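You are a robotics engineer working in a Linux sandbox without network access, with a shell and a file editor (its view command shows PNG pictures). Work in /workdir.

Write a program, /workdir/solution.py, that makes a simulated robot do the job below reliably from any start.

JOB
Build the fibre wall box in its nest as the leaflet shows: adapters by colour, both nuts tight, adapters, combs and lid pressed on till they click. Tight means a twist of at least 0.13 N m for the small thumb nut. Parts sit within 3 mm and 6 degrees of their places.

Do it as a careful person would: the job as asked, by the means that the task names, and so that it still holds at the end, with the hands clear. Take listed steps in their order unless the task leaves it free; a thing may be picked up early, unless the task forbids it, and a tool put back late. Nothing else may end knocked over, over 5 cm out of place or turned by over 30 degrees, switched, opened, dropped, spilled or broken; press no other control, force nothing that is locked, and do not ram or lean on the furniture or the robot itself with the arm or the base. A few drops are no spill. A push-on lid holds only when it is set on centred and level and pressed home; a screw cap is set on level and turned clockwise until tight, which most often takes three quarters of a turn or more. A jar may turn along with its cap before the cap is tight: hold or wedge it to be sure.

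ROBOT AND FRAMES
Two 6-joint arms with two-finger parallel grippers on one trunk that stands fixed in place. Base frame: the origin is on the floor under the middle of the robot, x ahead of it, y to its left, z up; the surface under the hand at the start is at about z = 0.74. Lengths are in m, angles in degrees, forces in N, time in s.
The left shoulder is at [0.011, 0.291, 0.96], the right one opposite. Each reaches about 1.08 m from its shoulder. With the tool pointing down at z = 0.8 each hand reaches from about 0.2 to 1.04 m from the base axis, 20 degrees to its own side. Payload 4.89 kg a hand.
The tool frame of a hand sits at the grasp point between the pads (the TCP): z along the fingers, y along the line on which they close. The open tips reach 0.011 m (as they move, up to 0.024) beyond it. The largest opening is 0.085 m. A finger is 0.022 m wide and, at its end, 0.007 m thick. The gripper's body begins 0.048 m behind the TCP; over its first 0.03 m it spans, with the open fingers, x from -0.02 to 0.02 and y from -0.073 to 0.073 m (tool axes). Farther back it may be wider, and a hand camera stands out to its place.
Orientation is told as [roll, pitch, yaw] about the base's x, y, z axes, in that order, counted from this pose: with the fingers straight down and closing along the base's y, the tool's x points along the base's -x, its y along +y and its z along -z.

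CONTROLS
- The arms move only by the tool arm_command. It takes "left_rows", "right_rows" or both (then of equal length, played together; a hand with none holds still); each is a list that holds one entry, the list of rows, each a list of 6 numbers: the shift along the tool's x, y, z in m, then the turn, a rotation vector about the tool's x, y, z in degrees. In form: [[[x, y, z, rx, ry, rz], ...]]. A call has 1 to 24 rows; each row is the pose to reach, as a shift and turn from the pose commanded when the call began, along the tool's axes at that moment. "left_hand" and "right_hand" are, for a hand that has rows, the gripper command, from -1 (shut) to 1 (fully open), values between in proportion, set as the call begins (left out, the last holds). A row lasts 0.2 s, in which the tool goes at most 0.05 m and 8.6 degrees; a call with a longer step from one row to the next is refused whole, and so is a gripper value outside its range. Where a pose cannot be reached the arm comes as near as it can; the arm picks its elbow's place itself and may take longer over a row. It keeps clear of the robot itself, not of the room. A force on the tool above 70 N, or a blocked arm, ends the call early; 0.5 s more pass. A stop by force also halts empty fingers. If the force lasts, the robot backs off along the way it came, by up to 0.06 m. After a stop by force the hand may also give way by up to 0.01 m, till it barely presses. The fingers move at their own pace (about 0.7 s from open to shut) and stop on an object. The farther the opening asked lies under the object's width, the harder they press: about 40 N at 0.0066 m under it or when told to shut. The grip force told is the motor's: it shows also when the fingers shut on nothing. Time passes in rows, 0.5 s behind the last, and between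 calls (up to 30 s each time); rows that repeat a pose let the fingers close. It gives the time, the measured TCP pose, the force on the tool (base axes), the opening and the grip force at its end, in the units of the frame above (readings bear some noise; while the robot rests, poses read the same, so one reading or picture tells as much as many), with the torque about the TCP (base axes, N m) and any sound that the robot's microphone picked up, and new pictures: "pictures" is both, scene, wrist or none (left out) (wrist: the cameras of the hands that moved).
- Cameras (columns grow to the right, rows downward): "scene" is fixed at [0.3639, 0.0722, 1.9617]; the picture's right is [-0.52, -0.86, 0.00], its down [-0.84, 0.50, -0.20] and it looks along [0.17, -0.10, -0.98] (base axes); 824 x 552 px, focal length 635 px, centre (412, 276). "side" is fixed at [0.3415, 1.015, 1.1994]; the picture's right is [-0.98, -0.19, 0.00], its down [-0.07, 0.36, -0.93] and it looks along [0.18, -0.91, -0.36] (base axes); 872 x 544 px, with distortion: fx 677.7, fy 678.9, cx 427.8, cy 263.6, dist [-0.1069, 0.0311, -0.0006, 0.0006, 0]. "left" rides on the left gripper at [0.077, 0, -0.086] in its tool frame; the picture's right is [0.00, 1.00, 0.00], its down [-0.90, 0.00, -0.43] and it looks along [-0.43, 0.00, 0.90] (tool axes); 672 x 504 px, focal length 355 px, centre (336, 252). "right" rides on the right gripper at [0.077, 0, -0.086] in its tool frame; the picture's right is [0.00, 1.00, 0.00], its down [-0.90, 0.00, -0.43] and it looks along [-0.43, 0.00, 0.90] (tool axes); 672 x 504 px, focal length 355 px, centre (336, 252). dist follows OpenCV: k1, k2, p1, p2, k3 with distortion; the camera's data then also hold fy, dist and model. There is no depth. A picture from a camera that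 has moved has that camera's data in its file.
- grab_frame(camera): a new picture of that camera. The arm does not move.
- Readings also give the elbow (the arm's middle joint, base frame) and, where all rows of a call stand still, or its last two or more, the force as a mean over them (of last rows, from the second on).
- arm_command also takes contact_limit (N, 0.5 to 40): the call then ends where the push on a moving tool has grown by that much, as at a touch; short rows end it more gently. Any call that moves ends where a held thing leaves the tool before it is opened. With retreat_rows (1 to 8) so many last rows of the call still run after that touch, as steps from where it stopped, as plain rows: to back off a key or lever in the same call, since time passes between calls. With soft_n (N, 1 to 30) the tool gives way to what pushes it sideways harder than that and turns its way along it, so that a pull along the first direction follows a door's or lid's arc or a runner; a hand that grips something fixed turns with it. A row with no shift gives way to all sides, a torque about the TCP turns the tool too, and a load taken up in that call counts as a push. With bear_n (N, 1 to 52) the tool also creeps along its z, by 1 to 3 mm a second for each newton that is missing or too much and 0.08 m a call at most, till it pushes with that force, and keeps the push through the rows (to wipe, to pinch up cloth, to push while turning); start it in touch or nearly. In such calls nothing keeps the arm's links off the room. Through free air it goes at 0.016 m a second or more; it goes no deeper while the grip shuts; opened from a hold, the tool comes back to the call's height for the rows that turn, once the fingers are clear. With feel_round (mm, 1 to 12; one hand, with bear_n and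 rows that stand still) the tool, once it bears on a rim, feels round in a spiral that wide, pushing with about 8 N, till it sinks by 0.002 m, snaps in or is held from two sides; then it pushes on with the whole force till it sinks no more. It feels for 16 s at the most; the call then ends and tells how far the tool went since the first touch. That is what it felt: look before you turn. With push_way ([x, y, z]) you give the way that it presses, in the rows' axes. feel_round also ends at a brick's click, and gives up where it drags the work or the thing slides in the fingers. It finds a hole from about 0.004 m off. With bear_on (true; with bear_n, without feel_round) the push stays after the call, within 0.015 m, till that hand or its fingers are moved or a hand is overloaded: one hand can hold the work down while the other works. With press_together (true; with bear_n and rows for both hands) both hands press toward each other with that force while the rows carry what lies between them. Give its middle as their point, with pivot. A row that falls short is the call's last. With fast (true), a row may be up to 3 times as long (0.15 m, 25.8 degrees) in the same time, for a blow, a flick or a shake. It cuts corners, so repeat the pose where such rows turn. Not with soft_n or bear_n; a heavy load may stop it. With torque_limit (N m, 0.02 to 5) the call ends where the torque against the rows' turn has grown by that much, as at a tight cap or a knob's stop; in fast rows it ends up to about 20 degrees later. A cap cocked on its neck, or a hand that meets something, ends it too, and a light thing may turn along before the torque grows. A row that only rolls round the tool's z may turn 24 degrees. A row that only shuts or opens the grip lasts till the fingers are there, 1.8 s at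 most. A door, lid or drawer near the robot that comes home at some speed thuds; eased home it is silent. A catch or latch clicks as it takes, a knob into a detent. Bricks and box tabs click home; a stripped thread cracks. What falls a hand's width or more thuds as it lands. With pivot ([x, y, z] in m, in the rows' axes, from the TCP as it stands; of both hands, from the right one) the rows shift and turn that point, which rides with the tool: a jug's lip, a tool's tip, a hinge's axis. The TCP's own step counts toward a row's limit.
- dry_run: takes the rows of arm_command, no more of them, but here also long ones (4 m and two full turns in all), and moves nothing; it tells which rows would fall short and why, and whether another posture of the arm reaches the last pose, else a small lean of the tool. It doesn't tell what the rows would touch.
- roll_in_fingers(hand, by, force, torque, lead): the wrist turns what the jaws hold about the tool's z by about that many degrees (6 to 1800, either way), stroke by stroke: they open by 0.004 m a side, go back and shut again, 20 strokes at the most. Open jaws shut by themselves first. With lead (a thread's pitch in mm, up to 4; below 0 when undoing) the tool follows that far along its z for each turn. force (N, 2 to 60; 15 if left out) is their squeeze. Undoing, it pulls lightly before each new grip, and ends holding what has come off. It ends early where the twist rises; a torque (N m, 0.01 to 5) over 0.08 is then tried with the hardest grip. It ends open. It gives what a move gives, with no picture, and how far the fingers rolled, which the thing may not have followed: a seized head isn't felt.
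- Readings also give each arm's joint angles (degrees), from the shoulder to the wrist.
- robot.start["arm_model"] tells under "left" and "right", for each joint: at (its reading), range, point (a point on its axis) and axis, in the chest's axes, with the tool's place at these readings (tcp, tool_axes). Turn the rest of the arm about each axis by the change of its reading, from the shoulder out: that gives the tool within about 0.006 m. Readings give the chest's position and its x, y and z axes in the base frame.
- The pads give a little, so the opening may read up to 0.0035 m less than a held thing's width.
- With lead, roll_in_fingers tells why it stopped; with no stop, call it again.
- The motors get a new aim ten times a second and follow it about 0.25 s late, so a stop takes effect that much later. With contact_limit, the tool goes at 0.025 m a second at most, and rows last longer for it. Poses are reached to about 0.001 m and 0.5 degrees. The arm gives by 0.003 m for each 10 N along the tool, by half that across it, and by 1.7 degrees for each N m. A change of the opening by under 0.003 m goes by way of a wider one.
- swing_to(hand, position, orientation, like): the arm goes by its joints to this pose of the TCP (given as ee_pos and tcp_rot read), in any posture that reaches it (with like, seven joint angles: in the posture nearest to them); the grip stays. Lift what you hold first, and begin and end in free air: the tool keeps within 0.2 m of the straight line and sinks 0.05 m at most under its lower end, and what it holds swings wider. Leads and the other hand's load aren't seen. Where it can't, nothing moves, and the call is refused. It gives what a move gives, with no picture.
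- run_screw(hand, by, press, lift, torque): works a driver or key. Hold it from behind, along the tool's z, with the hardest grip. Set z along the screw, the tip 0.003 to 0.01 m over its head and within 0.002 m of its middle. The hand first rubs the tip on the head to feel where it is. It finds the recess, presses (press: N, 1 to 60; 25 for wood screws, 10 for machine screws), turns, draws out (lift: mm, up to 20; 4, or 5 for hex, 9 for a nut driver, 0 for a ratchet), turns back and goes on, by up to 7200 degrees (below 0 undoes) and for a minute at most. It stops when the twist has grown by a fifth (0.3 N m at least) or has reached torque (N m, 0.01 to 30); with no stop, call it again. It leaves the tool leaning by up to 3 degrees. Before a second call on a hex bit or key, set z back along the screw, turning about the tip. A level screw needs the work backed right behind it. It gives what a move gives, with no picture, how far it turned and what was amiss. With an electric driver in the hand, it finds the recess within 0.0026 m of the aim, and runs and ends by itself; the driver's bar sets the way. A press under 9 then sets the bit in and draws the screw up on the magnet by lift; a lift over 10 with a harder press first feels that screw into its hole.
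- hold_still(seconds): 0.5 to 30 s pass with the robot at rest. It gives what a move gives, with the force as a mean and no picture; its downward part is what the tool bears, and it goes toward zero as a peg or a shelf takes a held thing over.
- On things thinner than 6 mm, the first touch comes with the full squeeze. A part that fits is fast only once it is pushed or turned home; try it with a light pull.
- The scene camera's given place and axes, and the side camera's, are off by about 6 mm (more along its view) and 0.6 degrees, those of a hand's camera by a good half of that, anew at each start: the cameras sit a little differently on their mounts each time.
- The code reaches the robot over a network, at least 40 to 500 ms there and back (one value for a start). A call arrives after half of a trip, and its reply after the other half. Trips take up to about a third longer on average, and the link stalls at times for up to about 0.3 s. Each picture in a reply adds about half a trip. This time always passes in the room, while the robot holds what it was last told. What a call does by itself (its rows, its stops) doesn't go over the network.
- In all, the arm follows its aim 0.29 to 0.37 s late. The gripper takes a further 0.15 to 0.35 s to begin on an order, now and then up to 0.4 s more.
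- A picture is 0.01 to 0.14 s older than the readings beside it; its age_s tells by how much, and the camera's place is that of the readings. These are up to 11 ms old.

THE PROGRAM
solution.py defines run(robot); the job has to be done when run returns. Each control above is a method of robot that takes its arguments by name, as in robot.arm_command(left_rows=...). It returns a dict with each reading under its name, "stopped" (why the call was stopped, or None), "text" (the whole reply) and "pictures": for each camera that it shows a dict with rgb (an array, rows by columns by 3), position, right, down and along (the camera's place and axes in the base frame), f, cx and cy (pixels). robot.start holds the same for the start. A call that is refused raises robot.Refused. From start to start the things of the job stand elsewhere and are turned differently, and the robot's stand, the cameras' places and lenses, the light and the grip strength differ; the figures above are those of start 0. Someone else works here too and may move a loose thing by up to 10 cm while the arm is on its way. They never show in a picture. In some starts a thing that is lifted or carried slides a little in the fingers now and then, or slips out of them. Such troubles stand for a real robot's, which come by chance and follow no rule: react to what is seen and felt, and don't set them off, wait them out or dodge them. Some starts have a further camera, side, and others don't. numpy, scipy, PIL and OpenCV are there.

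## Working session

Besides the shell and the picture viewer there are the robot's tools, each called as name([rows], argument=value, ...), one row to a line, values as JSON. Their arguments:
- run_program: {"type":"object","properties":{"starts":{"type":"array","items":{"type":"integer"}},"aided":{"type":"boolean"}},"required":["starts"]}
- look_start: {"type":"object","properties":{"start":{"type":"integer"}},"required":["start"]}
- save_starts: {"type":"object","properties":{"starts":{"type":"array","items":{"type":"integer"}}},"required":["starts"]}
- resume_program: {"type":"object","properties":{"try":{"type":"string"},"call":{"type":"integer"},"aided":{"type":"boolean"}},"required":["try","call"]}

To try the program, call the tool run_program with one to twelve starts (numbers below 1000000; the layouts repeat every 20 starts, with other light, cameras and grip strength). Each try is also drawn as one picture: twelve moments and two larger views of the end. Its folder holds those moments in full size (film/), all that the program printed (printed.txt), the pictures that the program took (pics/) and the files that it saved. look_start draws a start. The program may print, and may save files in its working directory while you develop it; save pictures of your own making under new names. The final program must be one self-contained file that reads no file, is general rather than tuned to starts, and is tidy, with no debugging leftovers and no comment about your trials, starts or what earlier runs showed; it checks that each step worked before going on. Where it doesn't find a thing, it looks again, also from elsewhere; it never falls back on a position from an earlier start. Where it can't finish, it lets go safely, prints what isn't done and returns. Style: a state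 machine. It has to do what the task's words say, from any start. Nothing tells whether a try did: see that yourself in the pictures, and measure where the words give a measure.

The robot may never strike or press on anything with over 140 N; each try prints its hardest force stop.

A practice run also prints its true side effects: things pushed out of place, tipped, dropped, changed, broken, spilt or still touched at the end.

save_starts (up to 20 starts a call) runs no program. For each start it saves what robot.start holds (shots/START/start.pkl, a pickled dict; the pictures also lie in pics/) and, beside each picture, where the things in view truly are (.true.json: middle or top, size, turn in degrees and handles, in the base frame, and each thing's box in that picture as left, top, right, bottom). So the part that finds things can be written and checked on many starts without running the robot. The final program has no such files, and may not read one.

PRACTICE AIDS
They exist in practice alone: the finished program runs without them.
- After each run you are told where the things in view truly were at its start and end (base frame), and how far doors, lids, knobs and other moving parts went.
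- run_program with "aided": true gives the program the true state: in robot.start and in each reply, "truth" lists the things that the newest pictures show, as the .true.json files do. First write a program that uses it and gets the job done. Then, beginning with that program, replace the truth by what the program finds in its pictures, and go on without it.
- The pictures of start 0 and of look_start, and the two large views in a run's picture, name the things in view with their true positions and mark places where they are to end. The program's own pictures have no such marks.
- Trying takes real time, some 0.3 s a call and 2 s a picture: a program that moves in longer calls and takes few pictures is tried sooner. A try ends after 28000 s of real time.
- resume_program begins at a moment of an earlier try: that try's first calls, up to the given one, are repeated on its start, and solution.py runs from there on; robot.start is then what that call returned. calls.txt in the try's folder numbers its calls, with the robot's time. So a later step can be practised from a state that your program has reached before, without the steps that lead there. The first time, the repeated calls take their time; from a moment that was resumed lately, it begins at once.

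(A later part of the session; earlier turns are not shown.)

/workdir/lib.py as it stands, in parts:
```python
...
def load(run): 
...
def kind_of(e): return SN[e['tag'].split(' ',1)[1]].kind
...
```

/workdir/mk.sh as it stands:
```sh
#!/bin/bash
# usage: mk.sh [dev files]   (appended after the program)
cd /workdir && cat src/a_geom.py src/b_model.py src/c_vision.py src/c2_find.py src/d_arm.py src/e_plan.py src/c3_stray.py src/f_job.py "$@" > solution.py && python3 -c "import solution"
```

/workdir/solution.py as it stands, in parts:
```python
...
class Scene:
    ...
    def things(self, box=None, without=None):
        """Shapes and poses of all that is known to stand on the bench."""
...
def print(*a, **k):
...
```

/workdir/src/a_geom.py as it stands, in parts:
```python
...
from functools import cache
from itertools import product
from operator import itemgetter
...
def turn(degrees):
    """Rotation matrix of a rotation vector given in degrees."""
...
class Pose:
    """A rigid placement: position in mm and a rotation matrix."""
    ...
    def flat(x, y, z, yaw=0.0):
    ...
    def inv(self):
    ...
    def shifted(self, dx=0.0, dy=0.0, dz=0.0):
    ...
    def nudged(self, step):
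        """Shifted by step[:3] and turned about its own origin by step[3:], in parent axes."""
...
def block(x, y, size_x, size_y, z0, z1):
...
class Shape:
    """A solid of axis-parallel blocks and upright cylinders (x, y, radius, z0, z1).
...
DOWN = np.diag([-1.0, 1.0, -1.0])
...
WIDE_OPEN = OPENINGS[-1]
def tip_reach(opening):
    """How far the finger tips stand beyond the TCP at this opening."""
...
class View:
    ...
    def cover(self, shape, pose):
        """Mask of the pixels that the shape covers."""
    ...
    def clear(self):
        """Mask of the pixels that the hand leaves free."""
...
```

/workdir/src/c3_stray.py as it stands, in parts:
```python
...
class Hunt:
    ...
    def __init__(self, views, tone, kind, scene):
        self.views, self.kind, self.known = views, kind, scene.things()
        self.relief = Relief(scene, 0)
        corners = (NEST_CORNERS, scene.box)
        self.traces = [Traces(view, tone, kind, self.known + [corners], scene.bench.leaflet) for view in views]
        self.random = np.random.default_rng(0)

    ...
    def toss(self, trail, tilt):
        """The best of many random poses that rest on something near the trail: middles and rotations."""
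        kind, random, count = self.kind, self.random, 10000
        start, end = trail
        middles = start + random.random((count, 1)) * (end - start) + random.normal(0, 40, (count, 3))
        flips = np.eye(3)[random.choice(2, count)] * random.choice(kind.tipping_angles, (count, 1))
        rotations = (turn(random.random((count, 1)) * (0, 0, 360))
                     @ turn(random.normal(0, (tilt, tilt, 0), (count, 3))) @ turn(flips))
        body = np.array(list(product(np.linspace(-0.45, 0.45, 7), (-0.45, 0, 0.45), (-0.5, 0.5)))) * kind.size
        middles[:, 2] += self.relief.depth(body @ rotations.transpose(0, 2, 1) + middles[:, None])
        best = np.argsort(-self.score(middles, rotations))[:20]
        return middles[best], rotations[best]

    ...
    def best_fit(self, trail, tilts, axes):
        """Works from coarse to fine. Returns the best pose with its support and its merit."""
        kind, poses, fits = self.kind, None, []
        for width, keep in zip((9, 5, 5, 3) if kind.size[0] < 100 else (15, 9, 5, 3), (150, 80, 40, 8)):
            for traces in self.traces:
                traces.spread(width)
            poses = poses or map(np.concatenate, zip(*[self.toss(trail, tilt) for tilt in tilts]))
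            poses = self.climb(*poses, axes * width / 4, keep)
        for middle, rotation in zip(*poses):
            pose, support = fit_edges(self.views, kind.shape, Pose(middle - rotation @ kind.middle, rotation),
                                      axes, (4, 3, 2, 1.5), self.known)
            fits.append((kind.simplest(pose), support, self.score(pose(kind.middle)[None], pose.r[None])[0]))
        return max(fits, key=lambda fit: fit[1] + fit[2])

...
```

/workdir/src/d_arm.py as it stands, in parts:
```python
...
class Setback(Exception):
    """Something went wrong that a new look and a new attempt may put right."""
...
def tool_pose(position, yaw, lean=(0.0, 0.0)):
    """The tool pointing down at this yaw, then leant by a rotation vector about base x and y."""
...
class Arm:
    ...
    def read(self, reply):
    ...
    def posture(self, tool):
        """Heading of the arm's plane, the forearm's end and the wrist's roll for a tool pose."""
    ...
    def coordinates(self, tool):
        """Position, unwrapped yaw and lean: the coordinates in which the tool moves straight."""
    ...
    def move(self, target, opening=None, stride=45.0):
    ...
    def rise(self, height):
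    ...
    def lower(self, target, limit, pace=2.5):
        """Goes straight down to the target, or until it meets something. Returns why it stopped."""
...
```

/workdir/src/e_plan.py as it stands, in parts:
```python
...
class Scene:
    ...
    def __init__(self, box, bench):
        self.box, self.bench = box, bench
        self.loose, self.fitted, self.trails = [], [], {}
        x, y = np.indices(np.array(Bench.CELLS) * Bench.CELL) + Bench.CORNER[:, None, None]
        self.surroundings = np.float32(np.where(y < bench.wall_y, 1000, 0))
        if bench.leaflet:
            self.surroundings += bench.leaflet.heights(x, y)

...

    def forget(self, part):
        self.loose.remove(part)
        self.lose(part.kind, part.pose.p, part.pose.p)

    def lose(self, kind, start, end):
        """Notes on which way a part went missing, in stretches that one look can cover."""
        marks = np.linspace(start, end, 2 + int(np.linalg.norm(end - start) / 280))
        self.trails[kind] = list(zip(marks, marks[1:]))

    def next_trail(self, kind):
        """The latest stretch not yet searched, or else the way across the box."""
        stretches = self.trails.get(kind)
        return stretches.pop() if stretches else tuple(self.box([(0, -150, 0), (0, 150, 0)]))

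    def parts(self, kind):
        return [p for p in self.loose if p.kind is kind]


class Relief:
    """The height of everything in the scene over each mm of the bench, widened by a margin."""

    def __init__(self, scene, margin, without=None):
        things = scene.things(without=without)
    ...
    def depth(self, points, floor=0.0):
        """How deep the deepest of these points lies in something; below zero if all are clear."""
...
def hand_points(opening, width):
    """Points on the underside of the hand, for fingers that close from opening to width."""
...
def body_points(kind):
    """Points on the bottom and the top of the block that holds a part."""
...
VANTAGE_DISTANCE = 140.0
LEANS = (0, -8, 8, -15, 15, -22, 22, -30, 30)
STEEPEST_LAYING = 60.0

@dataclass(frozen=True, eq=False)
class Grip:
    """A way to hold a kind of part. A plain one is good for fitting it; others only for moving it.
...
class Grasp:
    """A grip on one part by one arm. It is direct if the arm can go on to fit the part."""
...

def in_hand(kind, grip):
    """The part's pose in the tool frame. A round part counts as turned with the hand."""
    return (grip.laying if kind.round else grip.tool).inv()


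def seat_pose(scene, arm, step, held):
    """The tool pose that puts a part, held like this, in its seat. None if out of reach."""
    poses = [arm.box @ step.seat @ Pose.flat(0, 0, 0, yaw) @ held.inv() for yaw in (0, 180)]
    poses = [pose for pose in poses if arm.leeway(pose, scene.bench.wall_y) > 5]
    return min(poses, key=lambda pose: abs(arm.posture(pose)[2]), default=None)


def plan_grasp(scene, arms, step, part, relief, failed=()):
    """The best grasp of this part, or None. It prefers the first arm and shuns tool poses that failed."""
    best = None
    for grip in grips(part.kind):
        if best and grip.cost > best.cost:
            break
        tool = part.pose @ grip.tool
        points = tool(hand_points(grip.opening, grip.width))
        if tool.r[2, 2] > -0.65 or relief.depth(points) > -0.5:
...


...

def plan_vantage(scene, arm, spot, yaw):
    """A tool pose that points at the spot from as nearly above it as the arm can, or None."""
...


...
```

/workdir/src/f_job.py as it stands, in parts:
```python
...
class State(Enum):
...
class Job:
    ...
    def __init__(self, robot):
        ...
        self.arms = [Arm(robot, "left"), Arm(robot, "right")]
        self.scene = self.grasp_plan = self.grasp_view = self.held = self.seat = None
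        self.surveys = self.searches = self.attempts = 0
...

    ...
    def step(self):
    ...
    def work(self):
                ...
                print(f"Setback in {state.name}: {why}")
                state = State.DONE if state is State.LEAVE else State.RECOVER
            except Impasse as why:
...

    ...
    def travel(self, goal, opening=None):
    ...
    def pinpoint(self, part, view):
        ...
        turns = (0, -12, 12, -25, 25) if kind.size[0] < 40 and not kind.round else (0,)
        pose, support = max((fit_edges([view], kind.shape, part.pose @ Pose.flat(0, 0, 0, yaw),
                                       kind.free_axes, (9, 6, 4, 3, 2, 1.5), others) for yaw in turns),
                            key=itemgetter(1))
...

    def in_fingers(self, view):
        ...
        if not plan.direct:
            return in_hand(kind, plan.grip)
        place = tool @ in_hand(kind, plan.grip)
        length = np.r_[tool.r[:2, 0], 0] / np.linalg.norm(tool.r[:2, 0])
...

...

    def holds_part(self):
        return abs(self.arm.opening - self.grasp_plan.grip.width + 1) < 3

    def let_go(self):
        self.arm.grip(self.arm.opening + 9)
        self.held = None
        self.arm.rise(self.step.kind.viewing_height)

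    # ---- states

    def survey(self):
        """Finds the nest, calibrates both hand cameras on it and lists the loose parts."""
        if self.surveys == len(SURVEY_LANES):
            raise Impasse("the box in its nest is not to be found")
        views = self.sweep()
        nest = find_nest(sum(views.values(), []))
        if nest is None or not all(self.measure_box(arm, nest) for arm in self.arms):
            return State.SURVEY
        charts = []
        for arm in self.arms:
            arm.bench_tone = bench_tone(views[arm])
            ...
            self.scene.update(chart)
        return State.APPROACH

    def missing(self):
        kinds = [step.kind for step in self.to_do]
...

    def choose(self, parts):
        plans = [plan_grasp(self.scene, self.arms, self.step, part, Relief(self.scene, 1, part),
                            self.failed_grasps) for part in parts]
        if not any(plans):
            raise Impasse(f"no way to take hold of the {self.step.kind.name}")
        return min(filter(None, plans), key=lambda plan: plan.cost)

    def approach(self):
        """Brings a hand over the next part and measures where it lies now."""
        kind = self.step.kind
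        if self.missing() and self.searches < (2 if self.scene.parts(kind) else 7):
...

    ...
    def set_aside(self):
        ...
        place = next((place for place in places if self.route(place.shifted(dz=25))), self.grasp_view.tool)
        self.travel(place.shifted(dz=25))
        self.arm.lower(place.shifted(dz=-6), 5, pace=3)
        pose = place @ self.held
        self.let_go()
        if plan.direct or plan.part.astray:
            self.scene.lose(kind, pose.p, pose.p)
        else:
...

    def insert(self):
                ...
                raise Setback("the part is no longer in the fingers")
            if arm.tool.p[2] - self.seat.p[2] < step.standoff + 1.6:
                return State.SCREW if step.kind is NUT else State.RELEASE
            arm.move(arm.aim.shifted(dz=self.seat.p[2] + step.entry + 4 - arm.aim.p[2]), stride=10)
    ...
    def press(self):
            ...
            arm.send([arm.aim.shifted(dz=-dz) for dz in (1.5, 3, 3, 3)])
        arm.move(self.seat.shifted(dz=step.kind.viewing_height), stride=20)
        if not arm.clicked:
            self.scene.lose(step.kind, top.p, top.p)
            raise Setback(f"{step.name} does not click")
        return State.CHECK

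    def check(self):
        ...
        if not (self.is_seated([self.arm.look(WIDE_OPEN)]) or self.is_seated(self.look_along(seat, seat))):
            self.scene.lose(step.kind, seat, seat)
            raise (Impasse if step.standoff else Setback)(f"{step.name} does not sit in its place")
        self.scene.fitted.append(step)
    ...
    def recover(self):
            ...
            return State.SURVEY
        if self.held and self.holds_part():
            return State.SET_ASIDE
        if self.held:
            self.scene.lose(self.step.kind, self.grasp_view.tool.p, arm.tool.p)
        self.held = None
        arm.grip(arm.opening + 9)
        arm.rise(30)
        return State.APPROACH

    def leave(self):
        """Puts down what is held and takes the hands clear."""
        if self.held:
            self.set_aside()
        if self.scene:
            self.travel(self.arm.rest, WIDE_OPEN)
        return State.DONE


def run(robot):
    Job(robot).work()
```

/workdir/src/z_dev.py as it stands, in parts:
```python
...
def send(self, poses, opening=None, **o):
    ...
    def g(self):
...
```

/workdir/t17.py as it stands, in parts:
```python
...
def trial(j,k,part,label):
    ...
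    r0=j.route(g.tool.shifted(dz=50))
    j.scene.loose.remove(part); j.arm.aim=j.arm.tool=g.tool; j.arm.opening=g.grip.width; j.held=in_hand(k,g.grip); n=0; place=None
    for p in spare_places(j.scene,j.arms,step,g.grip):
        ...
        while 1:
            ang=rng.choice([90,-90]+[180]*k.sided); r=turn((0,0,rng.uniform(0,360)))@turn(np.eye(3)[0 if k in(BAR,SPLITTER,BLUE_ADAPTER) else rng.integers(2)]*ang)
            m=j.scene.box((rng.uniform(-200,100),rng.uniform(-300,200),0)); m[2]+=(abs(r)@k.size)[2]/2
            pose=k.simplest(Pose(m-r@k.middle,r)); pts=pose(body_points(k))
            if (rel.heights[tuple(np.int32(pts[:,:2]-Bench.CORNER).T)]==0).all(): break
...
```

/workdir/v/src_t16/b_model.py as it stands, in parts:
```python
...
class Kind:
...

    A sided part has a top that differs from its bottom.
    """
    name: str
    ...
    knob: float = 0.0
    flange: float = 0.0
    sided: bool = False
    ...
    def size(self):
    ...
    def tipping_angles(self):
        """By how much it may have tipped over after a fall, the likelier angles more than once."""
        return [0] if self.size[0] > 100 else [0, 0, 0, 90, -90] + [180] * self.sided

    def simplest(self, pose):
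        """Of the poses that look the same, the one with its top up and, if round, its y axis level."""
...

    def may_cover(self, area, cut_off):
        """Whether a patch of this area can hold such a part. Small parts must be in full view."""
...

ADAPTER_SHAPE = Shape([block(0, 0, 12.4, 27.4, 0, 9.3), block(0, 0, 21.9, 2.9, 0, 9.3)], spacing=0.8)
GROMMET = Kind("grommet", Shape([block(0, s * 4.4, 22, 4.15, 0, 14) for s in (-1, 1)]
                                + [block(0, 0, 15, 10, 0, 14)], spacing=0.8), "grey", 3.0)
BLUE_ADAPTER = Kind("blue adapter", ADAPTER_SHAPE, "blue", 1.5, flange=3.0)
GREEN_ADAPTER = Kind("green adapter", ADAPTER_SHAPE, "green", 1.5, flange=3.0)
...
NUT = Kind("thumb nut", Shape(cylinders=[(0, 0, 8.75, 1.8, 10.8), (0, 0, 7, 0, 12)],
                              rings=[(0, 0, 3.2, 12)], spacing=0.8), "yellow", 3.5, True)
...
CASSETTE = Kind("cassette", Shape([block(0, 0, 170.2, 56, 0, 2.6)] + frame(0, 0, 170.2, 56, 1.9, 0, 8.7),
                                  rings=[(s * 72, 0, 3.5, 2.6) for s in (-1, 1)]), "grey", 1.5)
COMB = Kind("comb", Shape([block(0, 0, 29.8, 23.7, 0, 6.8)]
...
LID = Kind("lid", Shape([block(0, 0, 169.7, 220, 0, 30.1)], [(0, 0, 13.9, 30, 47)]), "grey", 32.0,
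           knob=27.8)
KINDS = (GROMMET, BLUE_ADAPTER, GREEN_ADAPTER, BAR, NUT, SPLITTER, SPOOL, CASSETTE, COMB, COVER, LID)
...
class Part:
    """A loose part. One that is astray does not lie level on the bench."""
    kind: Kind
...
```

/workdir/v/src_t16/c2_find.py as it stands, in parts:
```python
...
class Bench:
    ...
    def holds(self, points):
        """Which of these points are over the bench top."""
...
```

```bash
cd /workdir && ./mk.sh && cat > t19.py <<'E'
from t16 import *
for d in sorted(glob.glob('runs/01[2345]*')):
    run=os.path.basename(d)
    try: L=pickle.load(open(d+'/log.pkl','rb'))
    except Exception as x: print(run,'nolog'); continue
    init=[]; touched=set(); out=[]
    for e in L:
        tag=e['tag'].split(' ')[0]
        for t in things(e):
            k=NAMES.get(t['name'])
            if not k: continue
            p=np.array(t['centre'][:2])*1000
            if tag=='survey':
                if not any(kk is k and np.linalg.norm(q-p)<3 for kk,q,_ in init): init.append((k,p,t['yaw']))
            elif k not in touched and not any(kk is k and np.linalg.norm(q-p)<3 for kk,q,_ in init):
                dd=min([(np.linalg.norm(q-p),tuple(q),y) for kk,q,y in init if kk is k] or [(0,(0,0),0)])
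                out.append(f"{k.name} {np.array(dd[1])}->{p} {dd[0]:.0f} dyaw {t['yaw']-dd[2]:.0f} @{e['tag']}"); init.append((k,p,t['yaw']))
        if tag=='grasp': touched.add(kind_of(e))
    print(run,out)
E
python3 t19.py; grep -h -B6 -A3 "left the tool" runs/015_start61/dev.txt | cut -c1-200 | head -60
```

```text
012_start21 []
012_start22 []
012_start25 ['grommet [ 737. -174.]->[ 684. -190.] 55 dyaw 22 @grasp grommet 1']
012_start26 []
012_start27 []
012_start28 []
012_start29 ['spool [ 857. -262.]->[ 860. -262.] 3 dyaw 1 @grasp spool 1']
012_start30 []
012_start31 []
012_start32 []
012_start33 []
012_start34 []
013_start35 ['splitter [ 485. -284.]->[ 531. -238.] 65 dyaw -1 @grasp splitter']
013_start36 []
013_start37 ['clamp bar [676. 472.]->[641. 417.] 65 dyaw -11 @grasp clamp bar']
013_start39 ['comb [ 548. -236.]->[ 621. -220.] 75 dyaw -314 @grasp green adapter 2']
013_start40 ['splitter [ 725. -373.]->[ 786. -418.] 76 dyaw -3 @approach splitter']
013_start41 []
013_start42 ['splitter [ 799. -473.]->[ 869. -485.] 71 dyaw 0 @approach grommet 2']
013_start43 []
013_start44 []
013_start46 []
013_start48 ['clamp bar [495. 361.]->[487. 300.] 62 dyaw 0 @approach clamp bar']
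013_start58 ['cassette cover [933.  -6.]->[928.  -6.] 5 dyaw 2 @grasp cassette cover']
014_start45 []
014_start47 []
014_start49 []
014_start50 []
014_start51 []
014_start52 []
014_start53 ['spool [ 661. -140.]->[ 660. -109.] 31 dyaw 11 @stray grommet 2']
014_start54 []
014_start55 ['cassette cover [853. 119.]->[856. 115.] 5 dyaw -1 @approach cassette cover', 'cassette cover [853. 119.]->[853. 116.] 3 dyaw -1 @approach cassette cover']
014_start56 []
015_start60 []
015_start61 []
015_start62 []
015_start63 []
015_start64 []
015_start65 []
015_start66 []
015_start67 []
   #155 t439 r n2 p[647.7 -40.5 801.7] d[ 0.6  0.5 20.6] a0.3 F[ 0.2 -0.1  0.1] T-0.03 w12.5 g0 12.399999999999999  
   #156 t441 r n8 p[647.2 -41.7 789.1] d[ 0.1 -0.7  8. ] a0.3 F[-0.6 -0.1  4.1] T-0.02 w12.5 g0   
   #157 t443 r n4 p[647.3 -41.4 788.9] d[ 0.2 -0.4  7.8] a0.4 F[-2.3 -0.8 10.8] T0.01 w12.5 g0   
   #158 t444 r n4 p[647.4 -41.4 789.1] d[ 0.3 -0.4  8. ] a0.4 F[-3.4 -1.3 15.2] T0.02 w12.8 g1   
   #159 t446 r n4 p[647.5 -41.3 789. ] d[ 0.4 -0.3  7.9] a0.5 F[-3.8 -0.2 21.1] T0.01 w13.2 g2   
   #160 t448 r n4 p[647.8 -41.3 788.8] d[ 0.7 -0.3  7.7] a0.5 F[-4.9 -1.5 27.5] T0.02 w13.4 g3   
   #161 t449 r n5 p[647.5 -42.3 801.2] d[ 0.4 -1.3 20.1] a0.3 F[ 0.2 -0.1 -0.6] T0.02 w7.5 g0   stopped in row 5 (right hand): the held thing left the tool; the commanded pose is now the
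Setback in PRESS: stopped in row 5 (right hand): the held thing left the tool; the commanded pose is now the measured one
RECOVER blue adapter 2
   #162 t450 r n1 p[647.  -41.9 800.6] d[-0.5  0.4 -0.6] a0.1 F[ 0.2  0.1 -0.2] T0.01 w16.2 g0 16.5  
   #163 t452 r n2 p[647.1 -42.  831. ] d[-0.4  0.3 -0.2] a0.1 F[-0.2  0.4  0.3] T0.01 w16.2 g0   
--
   #228 t681 r n2 p[647.3 -41.6 801.7] d[ 0.2 -2.  21.1] a0.2 F[ 0.  -0.5  0.1] T-0.01 w12.3 g0 12.399999999999999  
   #229 t683 r n8 p[647.2 -40.3 789.2] d[ 0.1 -0.7  8.6] a0.4 F[-1.  -0.3  4.5] T-0.01 w12.3 g0   
   #230 t685 r n4 p[647.3 -40.2 789. ] d[ 0.2 -0.6  8.4] a0.5 F[-2.2 -1.  10.2] T-0.01 w12.3 g0   
   #231 t686 r n4 p[647.5 -40.1 788.8] d[ 0.4 -0.5  8.2] a0.5 F[-3.1 -2.1 14.7] T0.01 w12.8 g1   
   #232 t688 r n4 p[647.9 -40.2 788.9] d[ 0.8 -0.6  8.3] a0.5 F[-5.  -3.1 21.6] T0.00 w13.3 g2   
   #233 t690 r n4 p[648.2 -40.2 788.7] d[ 1.1 -0.6  8.1] a0.4 F[-6.6 -4.  27.5] T0.01 w13.6 g3   
   #234 t692 r n5 p[648.1 -40.1 800.2] d[ 1.  -0.5 19.6] a0.4 F[ 0.4  0.3 -0.7] T0.00 w12.5 g0   stopped in row 5 (right hand): the held thing left the tool; the commanded pose is now the
Setback in PRESS: stopped in row 5 (right hand): the held thing left the tool; the commanded pose is now the measured one
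RECOVER blue adapter 2
   #235 t693 r n1 p[647.6 -39.7 800.4] d[-0.5  0.4  0.2] a0.1 F[ 0.  -0.1 -0. ] T-0.01 w21.2 g0 21.5  
   #236 t694 r n2 p[648.  -39.9 829.2] d[-0.1  0.2 -1. ] a0.1 F[-0.4  0.4 -0.2] T0.01 w21.2 g0   
--
   #424 t1315 r n2 p[647.  -40.9 801.7] d[-0.1  0.5 21.4] a0.2 F[0.9 0.2 1.4] T-0.01 w12.6 g0 12.399999999999999  
   #425 t1318 r n8 p[647.4 -40.5 789.2] d[0.3 0.9 8.9] a0.4 F[-0.7 -0.   4.2] T0.00 w12.6 g0   
   #426 t1319 r n4 p[647.4 -40.6 789. ] d[0.3 0.8 8.7] a0.4 F[-1.4  0.7 10.3] T0.00 w12.6 g0   
   #427 t1321 r n4 p[647.6 -40.7 788.8] d[0.5 0.7 8.5] a0.4 F[-2.6  0.4 16.8] T0.02 w12.7 g1   
   #428 t1322 r n4 p[647.8 -40.5 788.8] d[0.7 0.9 8.5] a0.3 F[-5.  -1.9 23.1] T0.02 w13.2 g2   
   #429 t1324 r n4 p[648.  -40.2 788.7] d[0.9 1.2 8.4] a0.3 F[-4.3 -1.9 29. ] T-0.02 w13.3 g3   
   #430 t1326 r n5 p[647.3 -41.4 800.4] d[ 0.2  0.  20.1] a0.4 F[-0.1 -0.9 -0.2] T-0.02 w11.9 g0   stopped in row 5 (right hand): the held thing left the tool; the commanded pose is now the
Setback in PRESS: stopped in row 5 (right hand): the held thing left the tool; the commanded pose is now the measured one
RECOVER blue adapter 2
   #431 t1326 r n1 p[646.9 -41.2 800.2] d[-0.4  0.2 -0.2] a0.0 F[-0.  -0.1  0. ] T0.01 w20.9 g0 20.9  
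   #432 t1328 r n2 p[646.4 -40.6 829.6] d[-0.9  0.8 -0.8] a0.0 F[-0.2  0.2  0.1] T-0.02 w20.9 g0   
--
   #473 t1466 r n2 p[647.4 -40.7 801.7] d[ 0.3  0.1 20.1] a0.3 F[-0.3 -0.6 -0.5] T0.00 w12.2 g0 12.399999999999999  
   #474 t1468 r n8 p[647.2 -40.8 789.2] d[0.1 0.  7.6] a0.4 F[-0.6 -0.1  4. ] T0.03 w12.2 g0   
   #475 t1470 r n4 p[647.3 -40.5 789. ] d[0.2 0.3 7.4] a0.4 F[-2.3 -0.9 10.5] T-0.01 w12.2 g0   
   #476 t1471 r n4 p[647.4 -40.6 788.8] d[0.3 0.2 7.2] a0.5 F[-2.7  0.1 17. ] T-0.01 w12.7 g1   
   #477 t1474 r n4 p[647.9 -40.6 788.7] d[0.8 0.2 7.1] a0.4 F[-4.4 -0.7 23. ] T-0.03 w13.4 g1   
   #478 t1475 r n4 p[648.1 -40.4 788.6] d[1.  0.4 7. ] a0.4 F[-5.2 -1.2 27.2] T-0.04 w13.5 g3   
   #479 t1477 r n5 p[647.1 -41.3 801.5] d[-0.  -0.5 19.9] a0.4 F[ 0.1 -0.4 -0.6] T0.02 w12.0 g0   stopped in row 5 (right hand): the held thing left the tool; the commanded pose is now the
Setback in PRESS: stopped in row 5 (right hand): the held thing left the tool; the commanded pose is now the measured one
RECOVER blue adapter 2
   #480 t1478 r n1 p[647.4 -41.  800.7] d[ 0.3  0.3 -0.8] a0.1 F[0.1 0.  0.1] T0.02 w21.3 g0 21.0  
   #481 t1479 r n2 p[647.  -41.2 830.8] d[-0.1  0.1 -0.7] a0.1 F[-0.5  0.3 -0.5] T-0.02 w21.3 g0   
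```

```bash
cd /workdir && rm -rf v/src_015 && cp -r src v/src_015 && python3 - <<'E'
import re
def sub(f,a,b,n=1):
    s=open(f).read(); assert s.count(a)>=1,(f,a); assert n!=1 or s.count(a)==1,(f,a,s.count(a)); open(f,'w').write(s.replace(a,b))
def between(f,a,b,new):
    s=open(f).read(); i=s.index(a); j=s.index(b,i); open(f,'w').write(s[:i]+new+s[j:])

# ---- model
f='src/b_model.py'
sub(f,"    A sided part has a top that differs from its bottom.\n","    A sided part has a top that looks unlike its bottom.\n")
between(f,"    def simplest(self, pose):","    def may_cover",'''    def turned_over(self, pose):
        return pose @ Pose((0, 0, self.size[2]), turn((180, 0, 0)))

    def likeliest(self, pose, top):
        """Of the poses that look alike, the one whose top faces most that way; if round, with y level."""
        if not self.sided and pose.r[:, 2] @ top < 0:
            pose = self.turned_over(pose)
        spin = np.degrees(np.arctan2(pose.r[2, 1], pose.r[2, 0])) if self.round else 0
        return pose @ Pose.flat(0, 0, 0, spin)

''')
sub(f,"return [0] if self.size[0] > 100 else [0, 0, 0, 90, -90] + [180] * self.sided","return [0] if self.size[0] > 100 else [0, 0, 0, 90, -90] + [180] * self.sided")
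sub(f,'''rings=[(s * 72, 0, 3.5, 2.6) for s in (-1, 1)]), "grey", 1.5)''','''rings=[(s * 72, 0, 3.5, 2.6) for s in (-1, 1)]), "grey", 1.5, sided=True)''')
sub(f,"knob=27.8)","knob=27.8, sided=True)")
sub(f,'''"""A loose part. One that is astray does not lie level on the bench."""''','''"""A loose part. One that is astray does not lie upright on the bench."""''')

# ---- plan
f='src/e_plan.py'
sub(f,"self.loose, self.fitted, self.trails = [], [], {}\n","self.loose, self.fitted = [], []\n        self.trails, self.tops = {}, dict.fromkeys(KINDS, (0, 0, 1))\n")
sub(f,"np.where(y < bench.wall_y, 1000, 0)","np.where(y < bench.wall_y - 7, 1000, 0)")
between(f,"    def forget(self, part):","    def parts(self",'''    def forget(self, part):
        self.loose.remove(part)
        self.lose(part.kind, part.pose)

    def lose(self, kind, pose, since=None):
        """Notes a part's last known pose, and its way there in stretches that one look can cover."""
        since = since or pose
        marks = np.linspace(pose.p, since.p, 2 + int(np.linalg.norm(pose.p - since.p) / 280))
        self.trails[kind] = list(zip(marks[1:], marks)) + [self.way_across_box]
        self.tops[kind] = pose.r[:, 2]

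    @property
    def way_across_box(self):
        return tuple(self.box([(0, -150, 0), (0, 150, 0)]))

    def next_trail(self, kind):
        """The stretches on which a part may lie, one after the other."""
        stretches = self.trails.setdefault(kind, [self.way_across_box])
        stretches.append(stretches.pop(0))
        return stretches[-1]

''')
between(f,"LEANS = (0,","@dataclass\nclass Grasp:",'''LEANS = (0, -8, 8, -15, 15, -22, 22, -30, 30, -40, -50, -60)
LIFTS = (0, 2.5, 5, 9, 13)
PLAYS = ((14, 0), (9, 1.5), (5, 5), (3, 12))
LYINGS = turn([(0, 0, 0), (180, 0, 0), (90, 0, 0), (-90, 0, 0), (0, 90, 0), (0, -90, 0)])


@dataclass(frozen=True, eq=False)
class Grip:
    """A way to hold a kind of part. A plain one is good for fitting it; others only for moving it.

    tool is the tool's pose in the part's frame, held the part's pose in the shut hand, and laying
    the tool's pose over the spot where it lays the part. The fingers touch at span and end at width.
    """
    cost: float
    tool: Pose
    held: Pose
    laying: Pose
    width: float
    span: float
    opening: float
    plain: bool


def lines_across(kind, lying):
    """Where fingers can close on a part that lies like this: cost, yaw, skew, offset, width and span.

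    Fingers that close at a skew turn the part with them. A round part always counts as turned.
    """
    level = abs(lying[2, 2]) > 0.5
    if level and (kind.round or kind.knob):
        width = kind.knob or kind.size[1]
        return [(0.01 * (angle % 90), angle * (not kind.round), angle * kind.round, 0, width, width)
                for angle in range(0, 360, 15)]
    lines = []
    for yaw in (0, 90, 180, 270):
        length, width, _ = abs(turn((0, 0, -yaw)) @ lying) @ kind.size
        crosswise = level and yaw % 180 > 0
        cost, offsets = crosswise * (3 + width / 10), np.linspace(-1, 1, 9 if length > 60 else 5)
        if crosswise and kind.flange:
            lines += [(9, yaw, 0, x, ADAPTER_WIDTH, ADAPTER_WIDTH) for x in (-length / 2, length / 2)]
        else:
            lines += [(cost + 25 * abs(x) / length, yaw, 0, x, width, width)
                      for x in offsets * min(0.42 * length, 62)]
        for skew in (-15, 15, -30, 30, -45, 45) if width < length + 10 else ():
            cos, sin = np.cos(np.radians(skew)), abs(np.sin(np.radians(skew)))
            span = min(width * cos + length * sin, (width + 22 * sin) / cos)
            lines.append((cost + 15 + abs(skew) / 3, yaw, skew, 0, width, span))
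    return lines


def leaning_tool(x, z, lean, width):
    """The tool that closes along y on x with its lowest point at z, its camera's side lowered by lean."""
    axes = turn((0, -lean, 0)) @ DOWN
    tips = np.array([x + np.clip(0.22 * lean, -8, 8), 0, z + 11 * abs(axes[2, 0])])
    return Pose(tips - axes[:, 2] * tip_reach(width), axes)


def righting(kind, tool, held, lean, width):
    """The cost and the pose of a tool that swings the held part over and lays it on its next face."""
    swung = Pose(r=turn((0, lean - LEANS[-1], 0))) @ tool
    body = (swung @ held)(body_points(kind))
    bottom = min(body[:, 2].min(), swung(hand_points(width + 9, width))[:, 2].min())
    cost = 0.3 * (30 - lean) + 0.15 * np.ptp(body[:, 2]) + 1.5 * (body[:, 2].min() - bottom)
    return cost, swung.shifted(-body[:, 0].mean(), 0, 0.6 - bottom)


@cache
def grips(kind, face):
    """All ways to hold a part that lies on this face, the best first."""
    lying, upright, found = LYINGS[face], face == 0, []
    height = abs(lying[2]) @ kind.size
    part = Pose((0, 0, height / 2) - lying @ kind.middle, lying)
    lowest = kind.tip_height if upright else max(1.5, height - 17)
    for line, lean, lift in product(lines_across(kind, lying), LEANS, LIFTS):
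        cost, yaw, skew, offset, width, span = line
        if height - lowest - lift <= 2 or span > WIDE_OPEN:
            continue
        laying = leaning_tool(offset, lowest + lift, lean, width)
        tool, squared = part.inv() @ Pose.flat(0, 0, 0, yaw + skew) @ laying, Pose.flat(0, 0, 0, -yaw) @ part
        held = laying.inv() @ squared
        plain = upright and cost < 1 and lean == 0 and lift == 0
        cost += 0.6 * min(lift, 6) * lift + 12 * (not plain)
        if lean >= 0 and -squared.r[0, 2] > squared.r[2, 2] + 0.5:
            extra, laying = righting(kind, laying, held, lean, width)
        else:
            extra = 0.35 * abs(lean) + 35 * (not upright)
        found += [Grip(cost + extra + risk, tool, held, laying, width, span, min(span + play, WIDE_OPEN), plain)
                  for play, risk in PLAYS if span + play < WIDE_OPEN + 4]
    return sorted(found, key=lambda grip: grip.cost)


''')
between(f,"def in_hand(kind, grip):","def seat_pose","")
between(f,"def plan_grasp(","def plan_vantage",'''def plan_grasp(scene, arms, step, part, relief, failed=(), worst=np.inf):
    """The best grasp of this part, or None. It prefers the first arm and shuns tool poses that failed."""
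    best, wall_y = None, scene.bench.wall_y
    faces = np.flatnonzero(LYINGS[:, 2] @ part.pose.r[2] > 0.57)
    for grip in merge(*[grips(part.kind, face) for face in faces], key=lambda grip: grip.cost):
        if grip.cost > worst:
            break
        tool = part.pose @ grip.tool
        points = tool(hand_points(grip.opening, grip.width))
        if (tool.tilt > 65 or relief.depth(points) > -0.5
                or tool(hand_points(WIDE_OPEN, 0))[:, 1].min() < wall_y + 4):
            continue
        repeats = sum(np.linalg.norm(tool.p - f.p) < 6 and abs(tool.r[:, 1] @ f.r[:, 1]) > 0.9 for f in failed)
        crowding = any(relief.depth(points + (dx, dy, 0)) > -0.5 for dx in (-2, 2) for dy in (-2, 2))
        for order, arm in enumerate(arms):
            leeway = min(arm.leeway(pose, wall_y) for pose in (tool, tool.shifted(dz=80)))
            if leeway < 0:
                continue
            direct = grip.plain and not part.astray and seat_pose(scene, arm, step, grip.held) is not None
            turning = abs(arm.coordinates(tool)[3] - arm.coordinates(arm.aim)[3])
            cost = (grip.cost + 12 * (grip.plain and not direct) + 3 * crowding + 8 * repeats + 2 * order
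                    + 0.15 * max(0, 20 - leeway) + 0.006 * (turning + abs(arm.posture(tool)[2])))
            if cost < worst:
                best, worst = Grasp(cost, arm, part, grip, tool, direct), cost
    return best


def spare_places(scene, arms, step, grip):
    """Tool poses that lay the held part on free bench from where it can be fitted, the nearest first."""
    arm, kind, wall_y = arms[0], step.kind, scene.bench.wall_y
    now = arm.tool @ grip.laying.inv()
    wide, narrow = Relief(scene, 24), Relief(scene, 1)
    hand = hand_points(grip.width + 9, grip.width)
    spots = [scene.box((x, y, 0)) for x in range(-280, 81, 20) for y in range(-340, 421, 20)]
    for spot in sorted(spots, key=lambda spot: np.linalg.norm(spot - now.p)):
        for swing in (0, 45, -45, 90, -90, 135, -135, 180):
            tool = Pose.flat(*spot, now.yaw + swing) @ grip.laying
            place = Pose.flat(*spot, (tool @ grip.held).yaw)
            ground = place(body_points(kind))
            if (spot[0] > 400 and wide.depth(ground) < 0.1 and wide.depth(tool(hand[hand[:, 2] < -40])) < -3
                    and arm.leeway(tool, wall_y) > 10
                    and scene.bench.holds(np.vstack([ground + (d, d, 0) for d in (-30, 30)])).all()
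                    and any(a.leeway(tool_pose(tool.p, 0), wall_y) > 25 for a in arms)):
                if plan_grasp(scene, arms, step, Part(kind, place), narrow, worst=5):
                    yield tool
                break


''')
sub('src/a_geom.py',"from itertools import product","from heapq import merge\nfrom itertools import product")
f='src/b_model.py'
sub(f,"ADAPTER_SHAPE = Shape([block(0, 0, 12.4, 27.4, 0, 9.3),","ADAPTER_WIDTH = 12.4\nADAPTER_SHAPE = Shape([block(0, 0, ADAPTER_WIDTH, 27.4, 0, 9.3),")
sub(f,"flange=3.0","flange=True",2); sub(f,"flange: float = 0.0","flange: bool = False")

# ---- stray
f='src/c3_stray.py'
sub(f,"self.views, self.kind, self.known = views, kind, scene.things()","self.views, self.kind, self.known, self.top = views, kind, scene.things(), scene.tops[kind]")
sub(f,"kind.simplest(pose)","kind.likeliest(pose, self.top)")
sub(f,"""        body = np.array(list(product(np.linspace(-0.45, 0.45, 7), (-0.45, 0, 0.45), (-0.5, 0.5)))) * kind.size
""","""        body = np.vstack([*product(np.linspace(-0.45, 0.45, 7), (-0.45, 0, 0.45), (-0.5, 0.5)),
                          np.eye(3) / 2, -np.eye(3) / 2]) * kind.size
""")

# ---- job
f='src/f_job.py'
sub(f,"self.scene = self.grasp_plan = self.grasp_view = self.held = self.seat = None","self.scene = self.grasp_plan = self.grasp_view = self.held = self.seat = self.failed_state = None")
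sub(f,"""                state = State.DONE if state is State.LEAVE else State.RECOVER""","""                self.failed_state, state = state, State.DONE if state is State.LEAVE else State.RECOVER""")
sub(f,"part.pose @ Pose.flat(0, 0, 0, yaw),\n","part.pose.nudged((0, 0, 0, 0, 0, yaw)),\n")
sub(f,"""            return in_hand(kind, plan.grip)
        place = tool @ in_hand(kind, plan.grip)""","""            return plan.grip.held
        place = tool @ plan.grip.held""")
between(f,"    def holds_part(self):","    # ---- states",'''    def holds_part(self):
        grip = self.grasp_plan.grip
        return grip.width - 4 < self.arm.opening < grip.span + 2

    def let_go(self):
        """Opens and lifts the hand, and notes where the part was left."""
        if self.held:
            self.scene.lose(self.step.kind, self.arm.tool @ self.held)
        self.arm.grip(self.arm.opening + 9)
        self.held = None
        self.arm.rise(self.step.kind.viewing_height)

    def put_down(self):
        """Lowers the held part until it rests on something, and lets go."""
        arm = self.arm
        bottom = (arm.aim @ self.held)(body_points(self.step.kind))[:, 2].min()
        arm.lower(arm.aim.shifted(dz=arm.box.p[2] - 6 - bottom), 5, pace=3)
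        self.let_go()

''')
between(f,"    def choose(self, parts):","    def approach",'''    def choose(self, parts):
        """The best grasp of one of these parts. A part that is astray is fetched first."""
        plans = [plan_grasp(self.scene, self.arms, self.step, part, Relief(self.scene, 1, part),
                            self.failed_grasps) for part in parts]
        if not any(plans):
            self.scene.forget(parts[0])
            raise Setback(f"no way to take hold of the {self.step.kind.name} where it seems to lie")
        return min(filter(None, plans), key=lambda plan: (not plan.part.astray, plan.cost))

''')
between(f,"        self.travel(place.shifted(dz=25))","        return State.APPROACH\n\n    def insert",'''        self.travel(place.shifted(dz=25))
        pose = place @ self.held
        self.put_down()
        if not (plan.direct or plan.part.astray):
            self.scene.loose.append(Part(kind, Pose.flat(*pose.p[:2], self.arm.box.p[2], pose.yaw), np.inf))
''')
sub(f,"""            if arm.tool.p[2] - self.seat.p[2] < step.standoff + 1.6:
""","""            gap = arm.tool.p[2] - self.seat.p[2]
            if step.kind is NUT and gap < step.standoff / 3:
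                self.held = NUT.turned_over(self.held)
                raise Setback("the nut slides down its stud, so it seems to be upside down")
            if gap < step.standoff + 1.6:
""")
sub(f,"""        arm.move(self.seat.shifted(dz=step.kind.viewing_height), stride=20)
        if not arm.clicked:
            self.scene.lose(step.kind, top.p, top.p)
            raise Setback(f"{step.name} does not click")
""","""        arm.send([top.shifted(dz=12)] * 2)
        arm.move(self.seat.shifted(dz=step.kind.viewing_height), stride=20)
        if not arm.clicked:
            self.scene.lose(step.kind, step.kind.turned_over(arm.box @ step.seat))
            raise Setback(f"{step.name} does not click and may be upside down")
""")
sub(f,"""            self.scene.lose(step.kind, seat, seat)
""","")
between(f,"        if self.held and self.holds_part():","def run(robot)",'''        if self.held and self.holds_part():
            if self.failed_state is not State.SET_ASIDE:
                return State.SET_ASIDE
            self.put_down()
            return State.APPROACH
        if self.held:
            self.scene.lose(self.step.kind, arm.tool @ self.held, since=self.grasp_view.tool)
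        self.held = None
        arm.grip(arm.opening + 9)
        arm.rise(30)
        return State.APPROACH

    def leave(self):
        """Puts down what is held and takes the hands clear."""
        if self.held:
            self.put_down()
        if self.scene:
            self.travel(self.arm.rest, WIDE_OPEN)
        return State.DONE


''')
E
./mk.sh src/z_dev.py && sed -i 's/in_hand(k,g.grip)/g.grip.held/; s/k.simplest(Pose(m-r@k.middle,r))/k.likeliest(Pose(m-r@k.middle,r),r[:,2])/; s/\[180\]\*k.sided/[180]/' t17.py && cat > t20.py <<'E'
from t17 import *
for k in KINDS:
    for face in range(6):
        if k.size[0]>100 and face: continue
        t=time.time(); G=grips(k,face); g=G[0]
        print(k.name,face,len(G),f'{time.time()-t:.1f}s','best %.1f'%g.cost,'plain',sum(g.plain for g in G),'lay tilt %.0f up after %.2f'%(g.laying.tilt,(g.laying@g.held).r[2,2]),'low %.1f'%(g.laying@g.held)(body_points(k))[:,2].min(),'w',round(g.width,1), 'mid',(g.laying@g.held)(k.middle))
E
python3 t20.py
```

```text
grommet 0 6336 0.3s best 0.0 plain 8 lay tilt 0 up after 1.00 low 0.0 w 13.0 mid [0. 0. 7.]
grommet 1 8448 0.4s best 21.3 plain 0 lay tilt 60 up after -0.00 low 1.1 w 13.0 mid [ 0.  0. 12.]
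grommet 2 8448 0.3s best 26.3 plain 0 lay tilt 60 up after 0.97 low 5.4 w 22.0 mid [-0.  0. 14.]
grommet 3 8448 0.3s best 26.3 plain 0 lay tilt 60 up after 0.97 low 5.4 w 22.0 mid [-0.  0. 14.]
grommet 4 10560 0.4s best 25.1 plain 0 lay tilt 60 up after 0.93 low 2.8 w 13.0 mid [-0.  0. 13.]
grommet 5 10560 0.5s best 25.1 plain 0 lay tilt 60 up after 0.93 low 2.8 w 13.0 mid [ 0.  0. 13.]
blue adapter 0 5472 0.2s best 0.0 plain 8 lay tilt 0 up after 1.00 low 0.0 w 27.4 mid [0. 0. 5.]
blue adapter 1 5472 0.4s best 21.4 plain 0 lay tilt 60 up after -0.00 low 1.2 w 27.4 mid [-0.  0. 12.]
blue adapter 2 7680 0.3s best 24.7 plain 0 lay tilt 60 up after 0.87 low 0.9 w 21.9 mid [-0.  0. 12.]
blue adapter 3 7680 0.4s best 24.7 plain 0 lay tilt 60 up after 0.87 low 0.9 w 21.9 mid [-0.  0. 12.]
blue adapter 4 7680 0.5s best 27.8 plain 0 lay tilt 60 up after 0.93 low 5.0 w 27.4 mid [ 0.  0. 13.]
blue adapter 5 7680 0.5s best 27.8 plain 0 lay tilt 60 up after 0.93 low 5.0 w 27.4 mid [ 0.  0. 13.]
green adapter 0 5472 0.3s best 0.0 plain 8 lay tilt 0 up after 1.00 low 0.0 w 27.4 mid [0. 0. 5.]
green adapter 1 5472 0.4s best 21.4 plain 0 lay tilt 60 up after -0.00 low 1.2 w 27.4 mid [-0.  0. 12.]
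green adapter 2 7680 0.6s best 24.7 plain 0 lay tilt 60 up after 0.87 low 0.9 w 21.9 mid [-0.  0. 12.]
green adapter 3 7680 0.5s best 24.7 plain 0 lay tilt 60 up after 0.87 low 0.9 w 21.9 mid [-0.  0. 12.]
green adapter 4 7680 0.4s best 27.8 plain 0 lay tilt 60 up after 0.93 low 5.0 w 27.4 mid [ 0.  0. 13.]
green adapter 5 7680 0.5s best 27.8 plain 0 lay tilt 60 up after 0.93 low 5.0 w 27.4 mid [ 0.  0. 13.]
clamp bar 0 3840 0.2s best 0.0 plain 8 lay tilt 0 up after 1.00 low 0.0 w 15.6 mid [0. 0. 4.]
clamp bar 1 3840 0.3s best 23.1 plain 0 lay tilt 60 up after -0.00 low 0.6 w 15.6 mid [-0.  0. 38.]
clamp bar 2 7680 0.5s best 29.9 plain 0 lay tilt 60 up after 0.97 low 8.4 w 73.8 mid [-0.  0. 14.]
clamp bar 3 7680 0.5s best 29.9 plain 0 lay tilt 60 up after 0.97 low 8.4 w 73.8 mid [-0.  0. 14.]
clamp bar 4 10560 0.6s best 20.0 plain 0 lay tilt 60 up after 0.99 low 2.5 w 15.6 mid [-0.  0. 12.]
clamp bar 5 10560 0.6s best 20.0 plain 0 lay tilt 60 up after 0.99 low 2.5 w 15.6 mid [-0.  0. 12.]
thumb nut 0 3456 0.1s best 0.0 plain 96 lay tilt 0 up after 1.00 low 0.0 w 17.5 mid [0. 0. 6.]
thumb nut 1 3456 0.2s best 24.2 plain 0 lay tilt 60 up after -0.26 low 3.7 w 17.5 mid [-0.  0. 14.]
thumb nut 2 10560 0.6s best 27.6 plain 0 lay tilt 60 up after 0.97 low 6.4 w 17.5 mid [-0.  0. 14.]
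thumb nut 3 10560 0.6s best 27.6 plain 0 lay tilt 60 up after 0.97 low 6.4 w 17.5 mid [ 0.  0. 14.]
thumb nut 4 10560 0.6s best 27.6 plain 0 lay tilt 60 up after 0.97 low 6.4 w 17.5 mid [ 0.  0. 14.]
thumb nut 5 10560 0.6s best 27.6 plain 0 lay tilt 60 up after 0.97 low 6.4 w 17.5 mid [-0.  0. 14.]
splitter 0 5400 0.3s best 0.0 plain 8 lay tilt 0 up after 1.00 low 0.0 w 19.7 mid [0. 0. 6.]
splitter 1 7200 0.5s best 23.9 plain 0 lay tilt 60 up after -0.00 low 0.6 w 19.7 mid [ 0.  0. 40.]
splitter 2 9000 0.4s best 28.1 plain 0 lay tilt 60 up after 0.97 low 5.6 w 79.6 mid [ 0.  0. 14.]
splitter 3 9000 0.9s best 28.1 plain 0 lay tilt 60 up after 0.97 low 5.6 w 79.6 mid [ 0.  0. 14.]
splitter 4 10560 0.9s best 18.0 plain 0 lay tilt 60 up after 0.99 low 0.6 w 19.7 mid [-0.  0. 13.]
splitter 5 10560 0.8s best 18.0 plain 0 lay tilt 60 up after 0.99 low 0.6 w 19.7 mid [ 0.  0. 13.]
spool 0 4608 0.3s best 0.0 plain 96 lay tilt 0 up after 1.00 low 0.0 w 43.9 mid [0. 0. 7.]
spool 1 4608 0.4s best 18.6 plain 0 lay tilt 60 up after -0.00 low 0.6 w 43.9 mid [-0.  0. 23.]
spool 2 7680 0.6s best 20.2 plain 0 lay tilt 60 up after 0.97 low 0.6 w 43.9 mid [ 0.  0. 13.]
spool 3 7680 0.6s best 20.2 plain 0 lay tilt 60 up after 0.97 low 0.6 w 43.9 mid [ 0.  0. 13.]
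spool 4 7680 0.4s best 20.2 plain 0 lay tilt 60 up after 0.97 low 0.6 w 43.9 mid [ 0.  0. 13.]
spool 5 7680 0.4s best 20.2 plain 0 lay tilt 60 up after 0.97 low 0.6 w 43.9 mid [ 0.  0. 13.]
cassette 0 3600 0.2s best 0.0 plain 8 lay tilt 0 up after 1.00 low 0.0 w 56.0 mid [0. 0. 4.]
comb 0 6336 0.3s best 0.0 plain 8 lay tilt 0 up after 1.00 low 0.0 w 23.7 mid [0. 0. 5.]
comb 1 6336 0.4s best 18.3 plain 0 lay tilt 60 up after -0.00 low 1.8 w 23.7 mid [-0.  0. 17.]
comb 2 7680 0.4s best 26.0 plain 0 lay tilt 60 up after 0.93 low 3.7 w 29.8 mid [-0. -0. 13.]
comb 3 7680 0.5s best 26.0 plain 0 lay tilt 60 up after 0.93 low 3.7 w 29.8 mid [-0. -0. 13.]
comb 4 7680 0.4s best 22.9 plain 0 lay tilt 60 up after 0.93 low 1.4 w 23.7 mid [-0.  0. 12.]
comb 5 7680 0.6s best 22.9 plain 0 lay tilt 60 up after 0.93 low 1.4 w 23.7 mid [-0.  0. 12.]
cassette cover 0 3600 0.2s best 0.0 plain 8 lay tilt 0 up after 1.00 low 0.0 w 55.8 mid [0. 0. 4.]
lid 0 4608 0.3s best 0.0 plain 96 lay tilt 0 up after 1.00 low 0.0 w 27.8 mid [ 0.  0. 24.]
```

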